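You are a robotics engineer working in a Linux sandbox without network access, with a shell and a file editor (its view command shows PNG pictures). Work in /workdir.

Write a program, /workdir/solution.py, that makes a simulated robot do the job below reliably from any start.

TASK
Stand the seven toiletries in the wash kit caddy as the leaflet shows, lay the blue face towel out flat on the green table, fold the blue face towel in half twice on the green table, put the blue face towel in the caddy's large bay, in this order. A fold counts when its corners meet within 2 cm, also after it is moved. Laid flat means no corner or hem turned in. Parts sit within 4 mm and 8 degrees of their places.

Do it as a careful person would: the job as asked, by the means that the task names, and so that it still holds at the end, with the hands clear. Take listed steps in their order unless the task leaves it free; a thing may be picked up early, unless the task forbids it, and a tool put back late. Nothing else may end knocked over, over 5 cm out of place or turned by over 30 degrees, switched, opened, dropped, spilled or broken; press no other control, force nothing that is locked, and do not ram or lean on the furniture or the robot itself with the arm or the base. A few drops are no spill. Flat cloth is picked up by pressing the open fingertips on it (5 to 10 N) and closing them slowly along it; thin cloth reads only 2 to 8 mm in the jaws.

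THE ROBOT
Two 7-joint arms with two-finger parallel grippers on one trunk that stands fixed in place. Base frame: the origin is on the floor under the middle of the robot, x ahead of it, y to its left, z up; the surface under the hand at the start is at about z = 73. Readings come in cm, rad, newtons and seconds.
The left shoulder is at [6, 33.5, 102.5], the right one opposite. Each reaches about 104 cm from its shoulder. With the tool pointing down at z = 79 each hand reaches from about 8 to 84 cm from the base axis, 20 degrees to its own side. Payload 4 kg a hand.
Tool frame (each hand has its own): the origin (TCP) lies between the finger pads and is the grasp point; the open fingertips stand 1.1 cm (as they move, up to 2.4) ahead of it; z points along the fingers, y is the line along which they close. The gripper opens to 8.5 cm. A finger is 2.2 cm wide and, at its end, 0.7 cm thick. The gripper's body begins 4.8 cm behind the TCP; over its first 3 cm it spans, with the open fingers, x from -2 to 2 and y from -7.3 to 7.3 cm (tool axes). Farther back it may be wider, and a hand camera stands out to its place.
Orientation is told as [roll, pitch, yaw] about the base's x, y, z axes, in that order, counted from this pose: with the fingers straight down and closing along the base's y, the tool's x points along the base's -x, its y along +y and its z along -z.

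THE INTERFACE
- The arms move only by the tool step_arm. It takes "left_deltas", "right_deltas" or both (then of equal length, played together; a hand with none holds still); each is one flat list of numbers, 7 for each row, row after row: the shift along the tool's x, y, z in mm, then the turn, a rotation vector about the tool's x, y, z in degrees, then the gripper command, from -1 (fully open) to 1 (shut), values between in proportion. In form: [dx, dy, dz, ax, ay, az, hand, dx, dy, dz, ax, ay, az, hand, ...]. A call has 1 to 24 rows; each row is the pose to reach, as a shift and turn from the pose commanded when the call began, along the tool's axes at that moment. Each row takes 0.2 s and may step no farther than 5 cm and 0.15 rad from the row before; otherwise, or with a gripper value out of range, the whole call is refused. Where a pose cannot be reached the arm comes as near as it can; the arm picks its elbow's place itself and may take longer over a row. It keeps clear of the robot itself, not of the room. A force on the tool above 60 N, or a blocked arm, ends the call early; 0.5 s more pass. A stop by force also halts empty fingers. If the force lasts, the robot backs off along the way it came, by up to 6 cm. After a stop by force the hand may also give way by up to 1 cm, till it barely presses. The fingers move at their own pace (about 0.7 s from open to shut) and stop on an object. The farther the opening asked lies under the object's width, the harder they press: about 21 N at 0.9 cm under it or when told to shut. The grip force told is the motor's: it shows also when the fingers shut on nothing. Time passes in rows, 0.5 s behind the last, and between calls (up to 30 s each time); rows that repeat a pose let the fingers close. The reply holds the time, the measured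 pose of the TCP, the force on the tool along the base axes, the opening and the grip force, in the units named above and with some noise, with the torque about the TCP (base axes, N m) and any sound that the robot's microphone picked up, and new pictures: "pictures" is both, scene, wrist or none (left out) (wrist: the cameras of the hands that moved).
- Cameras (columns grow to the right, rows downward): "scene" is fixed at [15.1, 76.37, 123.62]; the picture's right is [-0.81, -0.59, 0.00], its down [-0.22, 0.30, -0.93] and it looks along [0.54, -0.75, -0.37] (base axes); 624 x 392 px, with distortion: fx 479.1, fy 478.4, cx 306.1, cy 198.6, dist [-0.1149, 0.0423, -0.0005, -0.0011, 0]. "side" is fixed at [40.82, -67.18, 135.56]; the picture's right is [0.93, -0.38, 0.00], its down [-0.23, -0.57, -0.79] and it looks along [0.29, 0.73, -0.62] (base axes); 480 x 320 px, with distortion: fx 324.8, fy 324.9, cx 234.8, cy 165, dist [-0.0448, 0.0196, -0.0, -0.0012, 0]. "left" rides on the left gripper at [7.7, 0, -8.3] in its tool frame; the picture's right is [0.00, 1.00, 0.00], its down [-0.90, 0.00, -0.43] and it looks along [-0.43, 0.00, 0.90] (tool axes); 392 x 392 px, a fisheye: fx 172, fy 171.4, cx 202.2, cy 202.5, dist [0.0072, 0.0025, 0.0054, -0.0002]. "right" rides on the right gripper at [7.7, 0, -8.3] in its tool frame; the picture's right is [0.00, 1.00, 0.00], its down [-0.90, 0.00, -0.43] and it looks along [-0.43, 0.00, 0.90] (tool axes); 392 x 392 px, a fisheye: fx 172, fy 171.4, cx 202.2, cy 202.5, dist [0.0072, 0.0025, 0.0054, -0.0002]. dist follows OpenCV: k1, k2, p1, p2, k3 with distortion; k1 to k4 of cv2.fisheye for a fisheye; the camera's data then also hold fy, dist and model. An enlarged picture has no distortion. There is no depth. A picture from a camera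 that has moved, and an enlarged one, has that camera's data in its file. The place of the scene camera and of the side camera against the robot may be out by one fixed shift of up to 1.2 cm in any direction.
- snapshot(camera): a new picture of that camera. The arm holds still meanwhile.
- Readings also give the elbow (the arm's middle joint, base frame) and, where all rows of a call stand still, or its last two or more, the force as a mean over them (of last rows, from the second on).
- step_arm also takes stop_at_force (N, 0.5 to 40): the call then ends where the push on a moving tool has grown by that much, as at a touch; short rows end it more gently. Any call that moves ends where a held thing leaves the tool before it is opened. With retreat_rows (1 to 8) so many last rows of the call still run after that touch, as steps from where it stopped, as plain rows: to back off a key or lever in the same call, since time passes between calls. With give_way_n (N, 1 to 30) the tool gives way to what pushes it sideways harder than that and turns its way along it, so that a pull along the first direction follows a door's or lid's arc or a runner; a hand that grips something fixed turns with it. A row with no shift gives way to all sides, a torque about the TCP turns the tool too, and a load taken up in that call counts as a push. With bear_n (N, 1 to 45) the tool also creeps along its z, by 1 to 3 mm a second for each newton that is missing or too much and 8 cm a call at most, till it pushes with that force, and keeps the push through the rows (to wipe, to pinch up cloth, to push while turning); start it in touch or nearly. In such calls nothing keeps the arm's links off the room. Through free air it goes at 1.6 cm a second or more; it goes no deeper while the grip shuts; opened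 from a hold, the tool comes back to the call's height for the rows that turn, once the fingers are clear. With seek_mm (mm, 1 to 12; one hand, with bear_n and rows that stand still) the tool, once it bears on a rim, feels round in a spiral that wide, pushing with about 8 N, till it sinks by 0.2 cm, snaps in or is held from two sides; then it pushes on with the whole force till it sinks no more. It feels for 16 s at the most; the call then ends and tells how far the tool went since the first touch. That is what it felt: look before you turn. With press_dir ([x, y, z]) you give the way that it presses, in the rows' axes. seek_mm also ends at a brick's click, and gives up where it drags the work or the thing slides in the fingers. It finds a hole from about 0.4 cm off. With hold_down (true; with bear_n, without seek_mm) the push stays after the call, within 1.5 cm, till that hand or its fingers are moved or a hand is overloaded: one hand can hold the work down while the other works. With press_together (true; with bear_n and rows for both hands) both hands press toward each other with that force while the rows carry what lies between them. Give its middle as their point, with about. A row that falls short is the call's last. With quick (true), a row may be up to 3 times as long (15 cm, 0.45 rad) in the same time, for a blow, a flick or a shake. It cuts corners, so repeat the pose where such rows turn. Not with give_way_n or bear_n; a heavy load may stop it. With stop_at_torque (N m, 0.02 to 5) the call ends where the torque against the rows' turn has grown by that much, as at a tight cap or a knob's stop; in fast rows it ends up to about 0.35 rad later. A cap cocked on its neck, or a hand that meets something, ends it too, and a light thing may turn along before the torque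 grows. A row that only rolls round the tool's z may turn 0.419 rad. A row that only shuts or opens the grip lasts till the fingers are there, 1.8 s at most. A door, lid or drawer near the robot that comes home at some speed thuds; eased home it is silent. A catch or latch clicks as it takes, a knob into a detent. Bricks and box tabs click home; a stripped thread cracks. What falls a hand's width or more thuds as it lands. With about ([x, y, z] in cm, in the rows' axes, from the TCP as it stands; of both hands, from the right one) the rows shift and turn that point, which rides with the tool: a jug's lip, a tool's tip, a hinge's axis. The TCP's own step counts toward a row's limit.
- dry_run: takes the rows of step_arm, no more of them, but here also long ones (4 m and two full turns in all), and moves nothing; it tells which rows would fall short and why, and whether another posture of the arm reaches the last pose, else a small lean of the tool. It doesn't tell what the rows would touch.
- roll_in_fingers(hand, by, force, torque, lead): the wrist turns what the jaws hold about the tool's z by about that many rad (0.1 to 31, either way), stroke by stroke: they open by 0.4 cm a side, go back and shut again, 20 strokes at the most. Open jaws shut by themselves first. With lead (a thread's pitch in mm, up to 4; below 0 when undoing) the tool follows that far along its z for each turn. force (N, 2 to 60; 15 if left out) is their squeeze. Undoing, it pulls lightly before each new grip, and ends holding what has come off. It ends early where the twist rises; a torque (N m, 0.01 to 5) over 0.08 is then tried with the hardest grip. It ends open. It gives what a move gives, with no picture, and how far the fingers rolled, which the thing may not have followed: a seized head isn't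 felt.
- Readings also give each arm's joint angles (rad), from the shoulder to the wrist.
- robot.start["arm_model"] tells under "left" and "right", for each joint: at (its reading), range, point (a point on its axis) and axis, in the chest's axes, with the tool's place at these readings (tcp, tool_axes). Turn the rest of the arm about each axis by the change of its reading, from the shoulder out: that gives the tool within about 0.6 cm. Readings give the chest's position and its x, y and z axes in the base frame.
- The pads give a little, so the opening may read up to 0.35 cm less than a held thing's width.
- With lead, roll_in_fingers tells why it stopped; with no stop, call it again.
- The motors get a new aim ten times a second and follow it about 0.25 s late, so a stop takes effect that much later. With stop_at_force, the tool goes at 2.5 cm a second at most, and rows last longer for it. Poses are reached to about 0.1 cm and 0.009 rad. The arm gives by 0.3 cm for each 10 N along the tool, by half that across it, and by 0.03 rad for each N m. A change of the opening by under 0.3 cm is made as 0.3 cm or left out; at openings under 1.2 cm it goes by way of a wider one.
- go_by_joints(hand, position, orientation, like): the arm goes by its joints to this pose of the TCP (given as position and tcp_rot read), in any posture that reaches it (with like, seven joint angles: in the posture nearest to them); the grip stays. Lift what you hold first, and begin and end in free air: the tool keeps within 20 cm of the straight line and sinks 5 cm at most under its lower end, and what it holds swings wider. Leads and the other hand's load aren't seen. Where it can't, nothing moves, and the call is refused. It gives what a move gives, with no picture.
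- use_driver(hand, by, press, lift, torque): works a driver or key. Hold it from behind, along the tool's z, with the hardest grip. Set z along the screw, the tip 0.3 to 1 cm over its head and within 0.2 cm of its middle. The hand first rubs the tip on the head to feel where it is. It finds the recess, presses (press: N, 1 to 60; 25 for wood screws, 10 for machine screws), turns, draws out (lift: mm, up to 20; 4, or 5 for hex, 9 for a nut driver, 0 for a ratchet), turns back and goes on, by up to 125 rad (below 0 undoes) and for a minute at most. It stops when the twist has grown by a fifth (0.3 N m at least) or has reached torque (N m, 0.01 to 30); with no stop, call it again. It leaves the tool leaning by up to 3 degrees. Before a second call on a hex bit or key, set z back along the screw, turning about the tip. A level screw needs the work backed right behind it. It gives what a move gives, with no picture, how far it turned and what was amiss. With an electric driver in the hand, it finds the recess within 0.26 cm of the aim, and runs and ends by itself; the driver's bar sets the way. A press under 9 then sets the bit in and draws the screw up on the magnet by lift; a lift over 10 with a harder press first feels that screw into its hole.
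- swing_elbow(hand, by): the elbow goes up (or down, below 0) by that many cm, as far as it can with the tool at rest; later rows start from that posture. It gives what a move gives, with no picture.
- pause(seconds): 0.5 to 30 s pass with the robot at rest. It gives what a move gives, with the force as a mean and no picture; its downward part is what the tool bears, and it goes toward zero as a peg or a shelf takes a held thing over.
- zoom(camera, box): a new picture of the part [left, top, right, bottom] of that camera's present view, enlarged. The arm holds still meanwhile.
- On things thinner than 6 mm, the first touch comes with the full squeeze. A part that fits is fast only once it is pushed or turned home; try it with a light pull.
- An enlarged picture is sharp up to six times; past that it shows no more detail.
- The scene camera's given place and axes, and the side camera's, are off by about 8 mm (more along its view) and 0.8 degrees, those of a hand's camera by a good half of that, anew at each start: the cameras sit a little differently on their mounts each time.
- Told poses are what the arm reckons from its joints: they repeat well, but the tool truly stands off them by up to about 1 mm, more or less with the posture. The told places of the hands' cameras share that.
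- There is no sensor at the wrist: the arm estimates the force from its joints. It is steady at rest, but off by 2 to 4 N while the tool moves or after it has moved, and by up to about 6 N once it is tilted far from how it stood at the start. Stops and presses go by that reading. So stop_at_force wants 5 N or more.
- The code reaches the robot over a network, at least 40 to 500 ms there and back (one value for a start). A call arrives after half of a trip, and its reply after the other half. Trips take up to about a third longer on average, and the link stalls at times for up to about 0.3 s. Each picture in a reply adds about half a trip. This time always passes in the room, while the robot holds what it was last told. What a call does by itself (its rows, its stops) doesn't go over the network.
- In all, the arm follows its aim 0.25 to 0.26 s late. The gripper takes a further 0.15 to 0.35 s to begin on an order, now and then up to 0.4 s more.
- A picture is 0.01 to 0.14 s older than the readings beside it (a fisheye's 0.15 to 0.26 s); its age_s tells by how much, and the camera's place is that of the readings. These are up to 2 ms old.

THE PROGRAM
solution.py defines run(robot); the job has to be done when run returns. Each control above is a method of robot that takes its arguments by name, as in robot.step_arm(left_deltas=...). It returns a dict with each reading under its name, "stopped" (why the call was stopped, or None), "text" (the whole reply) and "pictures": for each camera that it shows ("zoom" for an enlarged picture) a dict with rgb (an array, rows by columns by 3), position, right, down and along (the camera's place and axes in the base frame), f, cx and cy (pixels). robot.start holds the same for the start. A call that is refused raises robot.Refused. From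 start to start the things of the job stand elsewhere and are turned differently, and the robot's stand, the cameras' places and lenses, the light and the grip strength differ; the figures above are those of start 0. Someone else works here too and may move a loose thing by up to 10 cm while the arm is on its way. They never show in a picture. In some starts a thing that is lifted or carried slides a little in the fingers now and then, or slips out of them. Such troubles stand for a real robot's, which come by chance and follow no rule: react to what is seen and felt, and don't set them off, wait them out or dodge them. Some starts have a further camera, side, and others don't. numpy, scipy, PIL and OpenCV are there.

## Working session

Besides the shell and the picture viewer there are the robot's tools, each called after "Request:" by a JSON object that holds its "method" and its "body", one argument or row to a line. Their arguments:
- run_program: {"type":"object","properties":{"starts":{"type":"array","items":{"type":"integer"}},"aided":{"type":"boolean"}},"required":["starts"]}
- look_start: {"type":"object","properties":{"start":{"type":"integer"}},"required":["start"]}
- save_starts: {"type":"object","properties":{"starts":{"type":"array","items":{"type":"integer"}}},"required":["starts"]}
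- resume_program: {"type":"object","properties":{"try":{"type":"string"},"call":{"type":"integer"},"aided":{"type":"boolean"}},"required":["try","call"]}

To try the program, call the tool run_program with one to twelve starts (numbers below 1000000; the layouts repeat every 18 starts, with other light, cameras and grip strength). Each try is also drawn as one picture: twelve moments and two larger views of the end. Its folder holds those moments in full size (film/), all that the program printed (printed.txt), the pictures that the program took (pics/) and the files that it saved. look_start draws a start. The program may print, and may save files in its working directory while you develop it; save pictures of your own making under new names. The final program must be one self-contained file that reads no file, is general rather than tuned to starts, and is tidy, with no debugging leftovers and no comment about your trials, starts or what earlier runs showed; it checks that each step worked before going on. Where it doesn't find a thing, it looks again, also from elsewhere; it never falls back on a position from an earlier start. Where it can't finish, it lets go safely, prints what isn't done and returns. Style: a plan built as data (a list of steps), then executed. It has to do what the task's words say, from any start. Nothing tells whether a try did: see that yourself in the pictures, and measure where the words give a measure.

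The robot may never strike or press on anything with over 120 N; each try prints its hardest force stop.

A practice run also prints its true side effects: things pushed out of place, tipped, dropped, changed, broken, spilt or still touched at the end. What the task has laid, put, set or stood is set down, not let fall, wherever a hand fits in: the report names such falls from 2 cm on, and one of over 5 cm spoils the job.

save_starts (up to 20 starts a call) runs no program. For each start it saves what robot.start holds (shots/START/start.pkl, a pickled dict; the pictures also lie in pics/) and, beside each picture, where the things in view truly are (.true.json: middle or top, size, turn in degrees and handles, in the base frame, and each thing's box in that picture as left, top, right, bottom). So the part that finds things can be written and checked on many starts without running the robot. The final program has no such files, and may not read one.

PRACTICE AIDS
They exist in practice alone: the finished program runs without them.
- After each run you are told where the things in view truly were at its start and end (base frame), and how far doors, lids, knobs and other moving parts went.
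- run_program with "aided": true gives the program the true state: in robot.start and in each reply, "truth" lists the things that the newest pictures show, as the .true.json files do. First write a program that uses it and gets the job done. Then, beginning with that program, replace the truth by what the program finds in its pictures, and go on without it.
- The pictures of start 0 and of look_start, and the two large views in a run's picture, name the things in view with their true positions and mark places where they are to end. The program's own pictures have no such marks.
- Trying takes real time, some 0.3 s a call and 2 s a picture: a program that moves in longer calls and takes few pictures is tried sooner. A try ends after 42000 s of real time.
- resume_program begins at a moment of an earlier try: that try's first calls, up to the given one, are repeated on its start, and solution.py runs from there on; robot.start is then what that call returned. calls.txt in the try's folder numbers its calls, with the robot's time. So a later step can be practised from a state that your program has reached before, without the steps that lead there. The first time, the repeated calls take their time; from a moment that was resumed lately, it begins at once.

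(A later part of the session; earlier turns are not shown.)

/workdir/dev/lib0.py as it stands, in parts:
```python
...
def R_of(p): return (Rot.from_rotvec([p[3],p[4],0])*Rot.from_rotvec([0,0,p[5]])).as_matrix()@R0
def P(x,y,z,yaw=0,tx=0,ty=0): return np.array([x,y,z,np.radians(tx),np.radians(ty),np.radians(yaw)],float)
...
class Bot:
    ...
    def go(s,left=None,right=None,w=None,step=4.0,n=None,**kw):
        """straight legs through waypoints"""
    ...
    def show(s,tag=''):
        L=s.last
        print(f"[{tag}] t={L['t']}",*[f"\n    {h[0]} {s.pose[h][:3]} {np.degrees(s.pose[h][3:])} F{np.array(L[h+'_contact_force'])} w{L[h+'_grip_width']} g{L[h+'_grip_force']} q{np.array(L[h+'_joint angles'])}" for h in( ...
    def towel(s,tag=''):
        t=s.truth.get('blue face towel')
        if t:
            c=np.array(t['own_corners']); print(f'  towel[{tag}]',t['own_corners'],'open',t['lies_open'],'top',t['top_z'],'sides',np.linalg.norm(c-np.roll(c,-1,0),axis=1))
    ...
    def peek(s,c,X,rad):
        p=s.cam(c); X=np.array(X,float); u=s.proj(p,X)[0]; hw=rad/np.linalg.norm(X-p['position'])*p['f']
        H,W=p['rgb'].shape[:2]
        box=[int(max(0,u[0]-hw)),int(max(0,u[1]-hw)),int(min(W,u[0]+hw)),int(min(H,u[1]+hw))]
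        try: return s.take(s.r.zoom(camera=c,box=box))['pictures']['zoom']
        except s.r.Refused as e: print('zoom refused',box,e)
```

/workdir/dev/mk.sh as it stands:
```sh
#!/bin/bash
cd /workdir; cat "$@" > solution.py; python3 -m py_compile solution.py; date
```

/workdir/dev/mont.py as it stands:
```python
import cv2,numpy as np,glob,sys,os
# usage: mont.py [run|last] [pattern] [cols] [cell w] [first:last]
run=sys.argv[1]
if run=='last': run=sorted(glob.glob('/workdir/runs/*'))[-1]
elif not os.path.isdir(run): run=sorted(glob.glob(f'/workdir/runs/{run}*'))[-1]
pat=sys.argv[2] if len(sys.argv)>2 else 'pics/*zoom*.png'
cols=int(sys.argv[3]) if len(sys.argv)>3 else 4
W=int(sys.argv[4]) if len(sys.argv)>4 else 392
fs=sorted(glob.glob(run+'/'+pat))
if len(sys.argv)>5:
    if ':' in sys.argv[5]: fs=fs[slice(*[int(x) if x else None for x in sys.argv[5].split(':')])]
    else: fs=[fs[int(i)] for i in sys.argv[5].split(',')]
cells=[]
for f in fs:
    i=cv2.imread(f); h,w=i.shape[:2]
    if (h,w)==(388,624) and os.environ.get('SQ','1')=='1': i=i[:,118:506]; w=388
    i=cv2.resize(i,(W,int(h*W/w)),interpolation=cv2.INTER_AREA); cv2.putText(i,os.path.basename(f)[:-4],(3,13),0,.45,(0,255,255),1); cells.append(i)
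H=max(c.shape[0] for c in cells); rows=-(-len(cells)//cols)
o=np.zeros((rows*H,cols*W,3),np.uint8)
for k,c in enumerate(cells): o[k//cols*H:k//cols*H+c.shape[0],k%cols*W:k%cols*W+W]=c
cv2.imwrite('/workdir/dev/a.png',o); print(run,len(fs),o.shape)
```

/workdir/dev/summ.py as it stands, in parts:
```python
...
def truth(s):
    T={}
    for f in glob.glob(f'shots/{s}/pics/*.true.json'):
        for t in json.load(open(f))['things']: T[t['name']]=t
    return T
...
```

Request:
{"method": "run_program", "body": {
  "starts": [1],
  "aided": true
}}

```text
start 1: the program ran to its end; ended at 82 s after 36 calls; force stops 0; side effects: face towel is still touched; picture: runs/003_start1/film.png
truly, at the start (base frame, cm): wash kit caddy middle [58.5, -25.0, 74.2], turned -88.0 degrees; shampoo bottle middle [43.1, -8.9, 77.4], turned 22.0 degrees; cologne bottle middle [40.9, -37.6, 77.4], turned -180.0 degrees; mouthwash bottle middle [32.7, -29.9, 76.9], turned 74.0 degrees; lotion bottle middle [62.6, -39.0, 77.0], turned -101.0 degrees; soap box middle [36.2, -21.7, 76.6], turned 105.0 degrees; toothpaste box middle [39.1, -33.3, 78.2], turned 0.0 degrees; talc box middle [36.3, -10.1, 76.8], turned 173.0 degrees; blue face towel middle [56.9, 11.9, 74.8], its own corners [[56.1, 13.5, 73.3], [47.5, 7.4, 75.3], [64.4, 0.3, 73.3], [64.8, 24.4, 73.5]], 41% lying open; green table top [64.7, 27.0, 73.0], turned -90.0 degrees; caddy's large bay top [63.3, -24.8, 73.4], turned -88.0 degrees; price block middle [36.2, 25.0, 75.0], turned -90.0 degrees; red plug middle [44.2, -47.2, 73.5], turned 0.0 degrees; orange plug middle [39.6, -47.2, 73.5], turned 0.0 degrees; green plug middle [35.2, -47.1, 73.6], turned 0.0 degrees; blue plug middle [48.7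, -58.6, 73.6], turned 0.0 degrees
truly, at the end (base frame, cm): wash kit caddy middle [58.5, -25.0, 74.2], turned -88.0 degrees; shampoo bottle middle [43.1, -8.9, 77.4], turned 22.0 degrees; cologne bottle middle [40.9, -37.6, 77.4], turned -180.0 degrees; mouthwash bottle middle [32.7, -29.9, 76.9], turned 74.0 degrees; lotion bottle middle [62.6, -39.0, 77.0], turned -101.0 degrees; soap box middle [36.2, -21.7, 76.6], turned 105.0 degrees; toothpaste box middle [39.1, -33.3, 78.2], turned 0.0 degrees; talc box middle [36.3, -10.1, 76.8], turned 173.0 degrees; blue face towel middle [57.3, 11.7, 96.2], its own corners [[55.3, 26.2, 83.0], [53.2, -1.1, 83.0], [60.1, -0.9, 107.3], [58.6, 25.3, 107.0]], 19% lying open; green table top [64.7, 27.0, 73.0], turned -90.0 degrees; caddy's large bay top [63.3, -24.8, 73.4], turned -88.0 degrees; price block middle [36.2, 25.0, 75.0], turned -90.0 degrees; yellow t-shirt middle [51.9, 48.0, 75.2], its own corners (two of the hem, then the upper outer ends) [[46.9, 45.7, 73.3], [52.3, 48.6, 73.2], [55.1, 41.8, 73.1], [47.5, 59.5, 73.1]], the middle of its top edge [56.4, 51.5, 73.2], 22% lying open; wash kit leaflet middle [84.6, -19.5, 86.3], turned -90.0 degrees
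0.12  1.03 -0.6   1.33  0.62  0.96  2.54] 
    r [62.38  2.33 78.07] [0.4  0.   0.29] F[ 1.2 -0.7 -0.7] w4.95 g0.0 q[ 0.46  1.12 -0.27  0.87  0.26  1.18  2.47]
[shut] t=59.9 
    l [62.94 22.27 75.97] [-0.52 -0.51 -0.52] F[-0.6 -1.3  7.3] w0.55 g20.8 q[-0.12  1.03 -0.6   1.33  0.62  0.96  2.54] 
    r [62.37  2.32 78.08] [0.4  0.   0.29] F[ 1.3 -1.  -0.8] w4.95 g0.0 q[ 0.46  1.12 -0.27  0.87  0.26  1.18  2.47]
p_force: 0.0
right_joint angles: [0.459, 1.124, -0.271, 0.866, 0.257, 1.176, 2.468]
right_elbow: [40.22, -16.71, 120.8]
left joints allow a turn about the tool's z of: [0.698, -6.283]
chest position: [-0.02, -0.02, 102.48]
chest axes: [[1.0, 0.0, 0.0002], [0.0, 1.0, 0.0001], [-0.0002, -0.0001, 1.0]]
  stopped: stopped in row 10 (right hand): the force on the tool changed by as much as was asked; the commanded pose now lies on the row's line, as far along as the tool got
[touch] t=63.3 
    l [62.97 22.28 76.11] [-0.58 -0.57 -0.52] F[-0.7 -0.4  2. ] w0.53 g20.7 q[-0.12  1.03 -0.6   1.33  0.62  0.96  2.54] 
    r [62.47  2.36 75.45] [0.57 0.   0.29] F[-0.5 -0.8  1.2] w4.95 g0.4 q[ 0.46  1.16 -0.27  0.88  0.27  1.13  2.47]
[shut] t=72.8 
    l [62.97 22.28 76.12] [-0.58 -0.57 -0.52] F[-0.7 -0.4  1.8] w0.53 g20.8 q[-0.12  1.03 -0.6   1.33  0.62  0.96  2.54] 
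    r [62.53  2.62 75.72] [ 0.46 -0.4   0.29] F[0.5 1.5 6.7] w0.6 g5.5 q[ 0.46  1.16 -0.27  0.87  0.27  1.13  2.46]
ht_grip_force: 5.5
right_joint angles: [0.463, 1.155, -0.271, 0.874, 0.269, 1.129, 2.459]
right_elbow: [40.59, -16.39, 119.6]
right joints allow a turn about the tool's z of: [6.109, -0.698]
chest position: [-0.03, -0.01, 102.48]
chest axes: [[1.0, 0.0, 0.0002], [0.0, 1.0, 0.0], [-0.0002, 0.0, 1.0]]
[lift] t=75.2 
    l [62.75 22.4  81.84] [ 0.17  0.23 -0.  ] F[ 0.3  0.5 -0.8] w0.35 g20.7 q[-0.13  0.95 -0.63  1.29  0.58  1.09  2.57] 
    r [62.29  2.03 81.44] [-0.4   0.52 -0.17] F[-1.1 -0.6 -1.6] w0.55 g3.3 q[ 0.46  1.09 -0.28  0.83  0.26  1.26  2.46]
  towel[] [[56.2, 13.5, 73.3], [47.2, 7.2, 75.1], [64.5, 1.8, 78.8], [63.3, 22.9, 78.8]] open 0.41 top 80.4 sides [11.13 18.5  21.13 13.  ]
[hang] t=80.5 
    l [ 57.96  24.91 110.06] [-0.4  -0.29 -0.12] F[-0.8 -4.4 -0.9] w0.35 g21.0 q[-0.19  0.62 -0.76  0.96  0.41  1.68  2.73] 
    r [ 57.9   -0.87 109.91] [0.29 0.12 0.11] F[-0.7  2.4 -0.4] w0.4 g20.7 q[ 0.49  0.85 -0.32  0.39  0.24  1.91  2.52]
  towel[] [[55.3, 26.2, 83.0], [53.7, -1.5, 82.9], [60.1, -0.9, 107.3], [58.6, 25.3, 107.0]] open 0.19 top 108.6 sides [27.75 25.23 26.24 24.24]
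```

```bash
cd /workdir; python3 dev/mont.py last 'pics/*zoom*.png' 5 380
```

```text
/workdir/runs/003_start1 9 (760, 1900, 3)
```

View /workdir/dev/a.png

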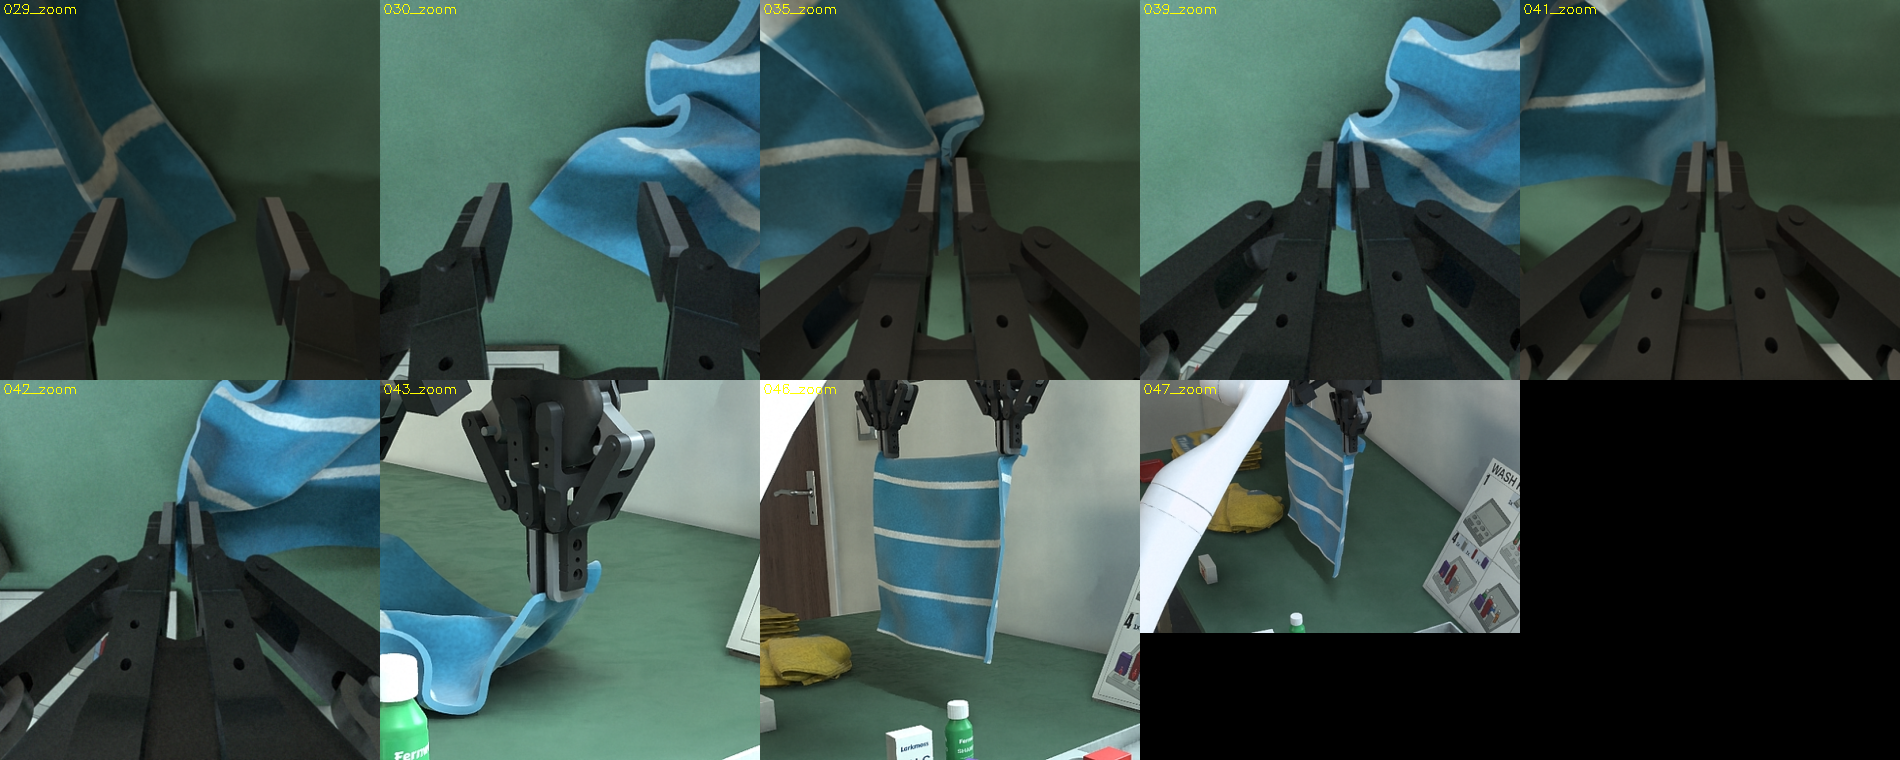

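```bash
cd /workdir; cut -c1-150 runs/003_start1/printed.txt | grep -v '^    r' | head -70; cat runs/003_start1/calls.txt | tr '\n' ';'; ls -l --time-style=full-iso runs/003_start1/pics/*.png | awk '{print $7,$9}'
```

```text
[start] t=0.0 
    l [ 51.85  16.16 102.12] [ 0.    0.   -0.11] F[0. 0. 0.] w8.53 g0.1 q[-0.07  0.55 -0.72  1.34  0.36  1.39  2.5 ] 
  towel[] [[56.1, 13.5, 73.3], [47.5, 7.4, 75.3], [64.4, 0.3, 73.3], [64.8, 24.4, 73.5]] open 0.41 top 78.4 sides [10.73 18.44 24.1  13.95]
[above] t=3.8 
    l [45.08 29.96 77.96] [ 0.    0.   -0.11] F[ 0.  -0.1  1.4] w8.53 g0.0 q[-0.3   0.7  -0.53  2.02  0.63  0.59  2.47] 
  stopped: stopped in row 15 (left hand): the force on the tool changed by as much as was asked; the commanded pose now lies on the row's line, as far
[touch 8.5] t=7.7 
    l [44.95 30.03 74.06] [-0.    0.11  0.29] F[ 0.1 -1.1  2.4] w8.53 g0.1 q[-0.24  0.78 -0.45  2.04  0.71  0.48  2.4 ] 
[above] t=10.7 
    l [44.95 29.98 77.93] [ 0.    0.11 -0.23] F[0.7 0.  0.1] w6.05 g0.0 q[-0.3   0.7  -0.54  2.02  0.64  0.59  2.46] 
  stopped: stopped in row 13 (left hand): the force on the tool changed by as much as was asked; the commanded pose now lies on the row's line, as far
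[touch 6] t=14.1 
    l [45.07 30.   74.86] [0.   0.   0.29] F[0.  0.  1.1] w6.05 g0.0 q[-0.26  0.76 -0.47  2.03  0.7   0.51  2.4 ] 
[above] t=17.1 
    l [45.04 30.02 78.  ] [0.4  0.   0.29] F[-0.6  0.1 -0.3] w4.05 g0.1 q[-0.3   0.7  -0.55  2.02  0.65  0.6   2.44] 
  stopped: stopped in row 11 (left hand): the force on the tool changed by as much as was asked; the commanded pose now lies on the row's line, as far
[touch 4] t=20.3 
    l [44.95 29.99 75.24] [-0.    0.11  0.17] F[-0.2  0.3  1.5] w4.05 g0.0 q[-0.27  0.76 -0.49  2.03  0.7   0.52  2.4 ] 
[above] t=23.4 
    l [45.07 30.03 77.98] [0.   0.   0.23] F[ 0.6 -0.1 -1. ] w2.05 g0.1 q[-0.31  0.7  -0.56  2.02  0.65  0.6   2.44] 
  stopped: stopped in row 11 (left hand): the force on the tool changed by as much as was asked; the commanded pose now lies on the row's line, as far
[touch 2] t=26.4 
    l [44.97 30.03 75.39] [0.   0.   0.23] F[0.4 0.1 2.8] w2.05 g0.1 q[-0.27  0.76 -0.5   2.04  0.71  0.53  2.4 ] 
[above] t=29.4 
    l [45.01 29.98 77.98] [-0.    0.06  0.17] F[ 0.3 -0.8 -0.8] w0.0 g15.5 q[-0.32  0.71 -0.56  2.02  0.66  0.6   2.44] 
  stopped: stopped in row 11 (left hand): the force on the tool changed by as much as was asked; the commanded pose now lies on the row's line, as far
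[touch 0] t=32.4 
    l [44.96 29.99 75.37] [-0.    0.06  0.17] F[-0.4 -0.9  2.3] w0.0 g15.6 q[-0.28  0.76 -0.5   2.03  0.71  0.53  2.39] 
t: 32.4
left_position: [44.96, 29.99, 75.37]
left_tcp_rot: [0.0, 0.001, 0.003]
left_contact_force: [-0.4, -0.9, 2.3]
left_torque: [0.19, 0.17, -0.04]
left_grip_width: 0.0
left_grip_force: 15.6
left_joint angles: [-0.276, 0.757, -0.503, 2.033, 0.714, 0.531, 2.391]
left_elbow: [33.52, 41.39, 133.21]
right_position: [51.14, -37.06, 106.91]
right_tcp_rot: [0.0, -0.002, 0.0]
right_contact_force: [0.8, 0.2, -0.2]
right_torque: [0.01, 0.17, -0.07]
right_grip_width: 8.53
right_grip_force: 0.1
right_joint angles: [0.581, 0.478, 1.103, 1.391, -0.424, 1.524, -2.651]
right_elbow: [23.09, -22.81, 139.59]
left joints allow a turn about the tool's z of: [1.047, -6.283]
chest position: [-0.01, -0.01, 102.48]
chest axes: [[1.0, 0.0, 0.0], [0.0, 1.0, 0.0], [0.0, 0.0, 1.0]]
stopped in row 11 (left hand): the force on the tool changed by as much as was asked; the commanded pose now lies on the row's line, as far along as t
[over] t=50.1 
    l [62.86 22.44 77.97] [-0.    0.11  0.23] F[-0.5 -0.6 -0.3] w4.95 g0.1 q[-0.12  1.   -0.61  1.31  0.6   1.01  2.55] 
  stopped: stopped in row 8 (left hand): the force on the tool changed by as much as was asked; the commanded pose now lies on the row's line, as far 
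[touch] t=53.6 
    l [62.9  22.43 75.94] [-0.4  -0.23 -0.29] F[0.4 0.2 0. ] w5.0 g0.3 q[-0.12  1.03 -0.6   1.33  0.62  0.96  2.54] 
[shut] t=59.9 
    l [62.94 22.27 75.97] [-0.52 -0.51 -0.52] F[-0.6 -1.3  7.3] w0.55 g20.8 q[-0.12  1.03 -0.6   1.33  0.62  0.96  2.54] 
p_force: 0.0
right_joint angles: [0.459, 1.124, -0.271, 0.866, 0.257, 1.176, 2.468]
right_elbow: [40.22, -16.71, 120.8]
left joints allow a turn about the tool's z of: [0.698, -6.283]
chest position: [-0.02, -0.02, 102.48]
chest axes: [[1.0, 0.0, 0.0002], [0.0, 1.0, 0.0001], [-0.0002, -0.0001, 1.0]]
  stopped: stopped in row 10 (right hand): the force on the tool changed by as much as was asked; the commanded pose now lies on the row's line, as fa
[touch] t=63.3 
    l [62.97 22.28 76.11] [-0.58 -0.57 -0.52] F[-0.7 -0.4  2. ] w0.53 g20.7 q[-0.12  1.03 -0.6   1.33  0.62  0.96  2.54] 
[shut] t=72.8 
    l [62.97 22.28 76.12] [-0.58 -0.57 -0.52] F[-0.7 -0.4  1.8] w0.53 g20.8 q[-0.12  1.03 -0.6   1.33  0.62  0.96  2.54] 
ht_grip_force: 5.5
right_joint angles: [0.463, 1.155, -0.271, 0.874, 0.269, 1.129, 2.459]
right_elbow: [40.59, -16.39, 119.6]
1 2.3 s step_arm;2 3.8 s step_arm;3 7.7 s step_arm;4 9.2 s step_arm;5 10.7 s step_arm;6 14.1 s step_arm;7 15.6 s step_arm;8 17.1 s step_arm;9 20.3 s step_arm;10 21.9 s step_arm;11 23.4 s step_arm;12 26.4 s step_arm;13 27.9 s step_arm;14 29.4 s step_arm;15 32.4 s step_arm;16 33.9 s step_arm;17 38.7 s step_arm;18 43.6 s step_arm;19 46.0 s step_arm;20 48.2 s step_arm;21 50.1 s step_arm;22 50.5 s zoom;23 51.0 s zoom;24 53.6 s step_arm;25 59.9 s step_arm;26 60.3 s zoom;27 63.3 s step_arm;28 72.8 s step_arm;29 73.1 s zoom;30 75.2 s step_arm;31 75.5 s zoom;32 76.0 s zoom;33 76.5 s zoom;34 80.5 s step_arm;35 80.8 s zoom;36 81.4 s zoom;00:00:00.000000000 runs/003_start1/pics/000_left.png
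00:00:00.000000000 runs/003_start1/pics/000_right.png
00:00:00.000000000 runs/003_start1/pics/000_scene.png
00:00:00.000000000 runs/003_start1/pics/000_side.png
00:00:00.000000000 runs/003_start1/pics/029_zoom.png
00:00:00.000000000 runs/003_start1/pics/030_zoom.png
00:00:00.000000000 runs/003_start1/pics/035_zoom.png
00:00:00.000000000 runs/003_start1/pics/039_zoom.png
00:00:00.000000000 runs/003_start1/pics/041_zoom.png
00:00:00.000000000 runs/003_start1/pics/042_zoom.png
00:00:00.000000000 runs/003_start1/pics/043_zoom.png
00:00:00.000000000 runs/003_start1/pics/046_zoom.png
00:00:00.000000000 runs/003_start1/pics/047_zoom.png
```

```bash
cd /workdir
python3 - <<'E'
import pickle,numpy as np
np.set_printoptions(precision=2,suppress=True,linewidth=200)
from scipy.spatial.transform import Rotation as Rot
for s in range(18):
    st=pickle.load(open(f'shots/{s}/start.pkl','rb'))
    o=[]
    for h in('left','right'):
        R=Rot.from_euler('xyz',st[h+'_tcp_rot']).as_matrix()@np.diag([-1,1,-1.])
        p=st['pictures'][h]
        o+=[np.array(st[h+'_joint angles']),round(st[h+'_tcp_rot'][2],2),R.T@(p['position']-st[h+'_position'])]
    print(s,*o,p['f'],st['pictures']['side']['position'])
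E
```

```text
0 [-0.04  0.38 -0.75  1.44  0.26  1.43  2.42] 0.0 [ 7.69  0.03 -8.33] [-0.4   0.58 -1.02  1.59  0.52  1.26  2.44] 0.0 [ 7.73  0.05 -8.47] 172.0 [ 40.82 -67.18 135.56]
1 [-0.07  0.55 -0.72  1.34  0.36  1.39  2.5 ] -0.0 [ 7.72 -0.01 -8.36] [ 0.58  0.48  1.1   1.39 -0.43  1.52 -2.65] 0.0 [ 7.72  0.06 -8.51] 172.0 [  -1.3  -130.39  169.79]
2 [-0.21  0.35 -0.56  1.46  0.19  1.39  2.78] 0.0 [ 7.71  0.02 -8.35] [-0.41  0.47 -0.94  1.51  0.38  1.35  2.59] 0.0 [ 7.71  0.03 -8.48] 172.0 [ 21.37  80.81 143.6 ]
3 [ 0.31  0.61 -0.38  0.99  0.21  1.58  2.51] -0.0 [ 7.69  0.01 -8.32] [ 0.53  0.53  1.02  1.46 -0.45  1.4  -2.64] 0.0 [ 7.71  0.06 -8.51] 172.0 [ 30.22  78.59 137.83]
4 [ 0.39  0.72 -0.26  0.81  0.17  1.63  2.56] -0.0 [ 7.72  0.   -8.33] [ 0.46  0.43  0.98  1.59 -0.37  1.32 -2.57] -0.0 [ 7.71  0.03 -8.5 ] 172.0 [-14.67 -82.94 160.08]
5 [ 0.24  0.62 -0.46  1.16  0.27  1.42  2.48] 0.0 [ 7.71  0.02 -8.31] [-0.63  0.68 -1.16  1.42  0.62  1.44  2.62] 0.0 [ 7.71  0.05 -8.49] 172.0 [  83.46 -120.6   204.79]
6 [ 0.19  0.61 -0.52  1.19  0.29  1.41  2.47] 0.0 [ 7.71  0.   -8.33] [ 0.53  0.44  0.95  1.48 -0.36  1.41 -2.71] 0.0 [ 7.72  0.05 -8.49] 172.0 [ -14.32 -132.01  179.06]
7 [-0.04  0.57 -0.73  1.29  0.37  1.42  2.47] 0.0 [ 7.73 -0.02 -8.34] [ 0.52  0.47  0.9   1.53 -0.38  1.32 -2.72] 0.0 [ 7.71  0.06 -8.48] 172.0 [ 27.08 -75.65 141.26]
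8 [ 0.25  0.63 -0.52  1.04  0.3   1.54  2.45] 0.0 [ 7.69  0.   -8.35] [-0.86  0.73 -1.51  1.62  0.73  1.5   2.45] 0.0 [ 7.67  0.04 -8.46] 172.0 [  65.69 -108.87  156.57]
9 [-0.09  0.53 -0.62  1.51  0.32  1.21  2.56] 0.0 [ 7.7   0.03 -8.36] [-0.61  0.58 -1.33  1.46  0.56  1.53  2.44] -0.0 [ 7.7   0.03 -8.48] 172.0 [ 85.36 -28.08 168.41]
10 [-0.    0.29 -0.59  1.48  0.16  1.42  2.55] 0.0 [ 7.71  0.   -8.34] [-0.43  0.58 -1.11  1.5   0.53  1.38  2.43] 0.0 [ 7.72  0.06 -8.49] 172.0 [ 76.42  90.62 176.05]
11 [ 0.26  0.38 -0.42  1.36  0.15  1.43  2.47] 0.0 [ 7.71 -0.01 -8.36] [ 0.55  0.55  0.98  1.48 -0.46  1.35 -2.68] 0.0 [ 7.72  0.06 -8.52] 172.0 [ 18.36  60.7  134.28]
12 [ 0.09  0.6  -0.57  1.33  0.32  1.3   2.48] -0.0 [ 7.69  0.01 -8.33] [-0.79  0.68 -1.53  1.63  0.69  1.5   2.36] 0.0 [ 7.69  0.05 -8.48] 172.0 [ 95.23  62.31 145.39]
13 [-0.04  0.24 -0.54  1.54  0.12  1.4   2.63] -0.0 [ 7.7   0.01 -8.34] [-0.24  0.57 -0.88  1.49  0.45  1.29  2.46] 0.0 [ 7.74  0.04 -8.5 ] 172.0 [  1.57  92.47 162.1 ]
14 [ 0.67  0.34 -0.13  1.52  0.05  1.29  2.33] -0.0 [ 7.69  0.   -8.34] [ 0.19  0.56  0.9   1.33 -0.44  1.45 -2.45] 0.0 [ 7.69  0.03 -8.48] 172.0 [ 63.49  47.75 163.79]
15 [ 0.01  0.52 -0.58  1.34  0.28  1.36  2.56] -0.0 [ 7.71  0.02 -8.34] [-0.31  0.53 -0.95  1.41  0.43  1.42  2.5 ] 0.0 [ 7.65  0.03 -8.48] 172.0 [ 92.99 -56.79 144.86]
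16 [ 0.35  0.62 -0.34  0.93  0.2   1.63  2.52] 0.0 [ 7.7   0.05 -8.33] [-0.84  0.59 -1.52  1.53  0.58  1.57  2.48] 0.0 [ 7.71  0.08 -8.51] 172.0 [ 90.15  39.35 160.93]
17 [ 0.07  0.48 -0.45  1.32  0.2   1.4   2.63] 0.0 [ 7.7   0.01 -8.32] [-0.61  0.64 -1.37  1.52  0.62  1.49  2.38] -0.0 [ 7.66  0.05 -8.47] 172.0 [ 82.35 -73.34 186.46]
```

```bash
cd /workdir; cat >> dev/lib0.py <<'E'
SH={'left':np.array([6,33.5,102.5]),'right':np.array([6,-33.5,102.5])}
def tip(w): return float(np.interp(w,[0,2,4,5,6,8.5],[2.42,2.42,2.27,2.12,1.9,1.1]))
def azim(h,p): return np.arctan2(p[1]-SH[h][1],p[0]-SH[h][0])
def init_yaw(b):
    for h,sg in(('left',-1),('right',1)):
        want=azim(h,b.pose[h])+sg*(b.last[h+'_joint angles'][6]-np.pi)
        b.pose[h][5]+=2*np.pi*np.round((want-b.pose[h][5])/(2*np.pi))
def wrap(b,h,p,ref=None,m=0.35):
    p=np.array(p,float); sg=1 if h=='right' else -1; ref=b.pose[h][5] if ref is None else ref
    c=[p[5]+2*np.pi*k for k in range(-3,4) if abs(np.pi+sg*(p[5]+2*np.pi*k-azim(h,p)))<=np.pi+m]
    p[5]=min(c,key=lambda y:abs(y-ref)); return p
def reach(h,p,level=False,D=71.0):
    p=np.array(p,float); az=azim(h,p); u=np.array([np.cos(az),np.sin(az)])
    if level:
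        x=np.array([np.cos(p[5]),np.sin(p[5])]); u=x*np.sign(x@u)
    base=p[3:5].copy()
    for a in np.radians(np.arange(0,40,1.)):
        p[3:5]=base+np.array([u[1],-u[0]])*a
        if np.linalg.norm(p[:3]-31*R_of(p)[:,2]-SH[h])<=D: break
    return p
def pinch(b,tg,w=4.5,n=6,force=7,gap=.7):
    """tg: hand -> pose (z ignored)"""
    def at(p,dz):
        p=p.copy(); z=R_of(p)[:,2]; p[2]=73+dz+1.1*np.sqrt(1-z[2]**2); p[:3]-=z*tip(w); return p
    b.go(**{h:[at(p,6),at(p,gap+1),at(p,gap)] for h,p in tg.items()},w=w)
    r=b.go(**{h:b.pose[h] for h in tg},w=w,n=2,bear_n=force); b.show('borne')
    r=b.go(**{h:b.pose[h] for h in tg},w=0,n=n,bear_n=force); b.show('pinched')
def tipat(p,w=0):
    p=np.array(p,float); p[:3]-=R_of(p)[:,2]*tip(w); return p
def turn(b,**tg):
    """spin about z first where the turn is long"""
    d={h:p[5]-b.pose[h][5] for h,p in tg.items()}
    if max(map(abs,d.values()))>1.2:
        n=int(np.ceil(max(map(abs,d.values()))/0.4))
        b.go(**{h:np.r_[b.pose[h][:5],p[5]] for h,p in tg.items()},n=n)
T0=time.time()
def wall(tag): print(f'== {tag} wall {time.time()-T0:.0f}')
E
cat > dev/e2.py <<'E'
def corners(b,h='left',X=None,rad=22):
    b.peek(h,X,rad); b.towel(); return np.array(b.truth['blue face towel']['own_corners'])
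def run(robot):
    b=Bot(robot); init_yaw(b); b.show('start'); b.towel()
    tx,ty=b.truth['green table']['top'][:2]
    var=int(round(b.truth['wash kit caddy']['centre'][1]*10))
    var={-250:0,-216:1,-270:2,-314:3}.get(var,0); print('variant',var)
    c=np.array(b.truth['blue face towel']['own_corners'])
    cr,cl=c[2],c[3]
    e=(cl-cr)[:2]; e/=np.linalg.norm(e); f=np.array([e[1],-e[0]]); yaw=np.degrees(np.arctan2(f[1],f[0]))
    tg={'left':P(*(cl[:2]-1.6*f-1.2*e),73,yaw),'right':P(*(cr[:2]-1.6*f+1.2*e),73,yaw)}
    tg={h:reach(h,wrap(b,h,p,ref=0),True) for h,p in tg.items()}
    print(tg)
    turn(b,**tg)
    pinch(b,tg); wall('pinched')
    b.peek('left',b.pose['left'][:3],6); b.peek('right',b.pose['right'][:3],6)
    cy=ty-17; xn=tx-25; half=12.9
    def both(x,z,half=half): return {h:tipat(reach(h,P(x,cy+s*half,z,0))) for h,s in(('left',1),('right',-1))}
    def path(pts,**kw):
        ps=[both(*p) for p in pts]; return b.go(**{h:[p[h] for p in ps] for h in('left','right')},**kw)
    b.go(**{h:b.pose[h]+[-2,0,8,0,0,0] for h in tg},step=2.5)
    path([(xn+4,104),(xn+1,104)],step=3); b.show('hang'); b.peek('scene',[xn,cy,90],22); b.towel('hang')
    path([(xn+1,101),(xn+8,94),(xn+22,80),(xn+25,75),(xn+27,73.5)],step=2.2); b.show('laid')
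    b.peek('scene',[xn+14,cy,75],22); b.towel('laid')
    b.go(left=b.pose['left'],right=b.pose['right'],w=3.5,n=3)
    b.go(left=b.pose['left']+[0,0,5,0,0,0],right=b.pose['right']+[0,0,5,0,0,0],step=1.5)
    look=dict(left=P(xn+20,cy+3,100,0),right=P(xn+15,cy-24,100,0))
    b.go(**look); wall('flat')
    c=corners(b,'left',[xn+14,cy,73])
    # fold 1
    far=c[[3,2]]; near=c[[0,1]]
    e=(far[0]-far[1])[:2]; e/=np.linalg.norm(e); f=np.array([e[1],-e[0]]); yaw=np.degrees(np.arctan2(f[1],f[0]))
    src,dst,d=(far,near,-f) if var in(0,1) else (near,far,f)
    acr=var in(0,2)
    tg={};end={}
    for i,(h,s) in enumerate((('left',1),('right',-1))):
        if acr: off=1.2*d-s*1.8*e; y=yaw-90*s; eo=-1.2*d-s*1.8*e
        else: off=1.6*d-s*1.2*e; y=yaw; eo=-1.6*d-s*1.2*e
        tg[h]=reach(h,wrap(b,h,P(*(src[i,:2]+off),73,y)),True)
        end[h]=wrap(b,h,P(*(dst[i,:2]+eo),74.0,y),ref=tg[h][5])
    print(tg,end)
    turn(b,**tg); pinch(b,tg)
    b.peek('left',b.pose['left'][:3],6); b.peek('right',b.pose['right'][:3],6); b.towel('pinched')
    def arc(h,H):
        out=[]
        for u in np.linspace(0,1,17)[1:]:
            p=tg[h]+(end[h]-tg[h])*u; p[3:5]=tg[h][3:5]*(1-u); p[2]+=H*np.sin(np.pi*u)**.8 if u<1 else 0
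            out.append(tipat(reach(h,p)))
        return out
    b.go(**{h:arc(h,11.5) for h in tg}); b.show('folded')
    b.peek('left',b.pose['left'][:3],6); b.peek('right',b.pose['right'][:3],6); b.towel('held')
    b.go(left=b.pose['left'],right=b.pose['right'],w=3.5,n=3)
    b.go(left=b.pose['left']+[0,0,5,0,0,0],right=b.pose['right']+[0,0,5,0,0,0],step=1.5)
    b.go(left=np.r_[xn+14,cy-5 if acr else cy+3,98,0,0,b.pose['left'][5]],right=np.r_[xn+15,cy-30,98,0,0,b.pose['right'][5]])
    c=corners(b,'left',[xn+14,cy,73],20); b.peek('scene',[xn+14,cy,75],20); wall('fold1')
    print('fold1 err',c[3]-c[0],c[2]-c[1])
E
dev/mk.sh dev/lib0.py dev/e2.py
```

```text
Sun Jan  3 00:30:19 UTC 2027
```

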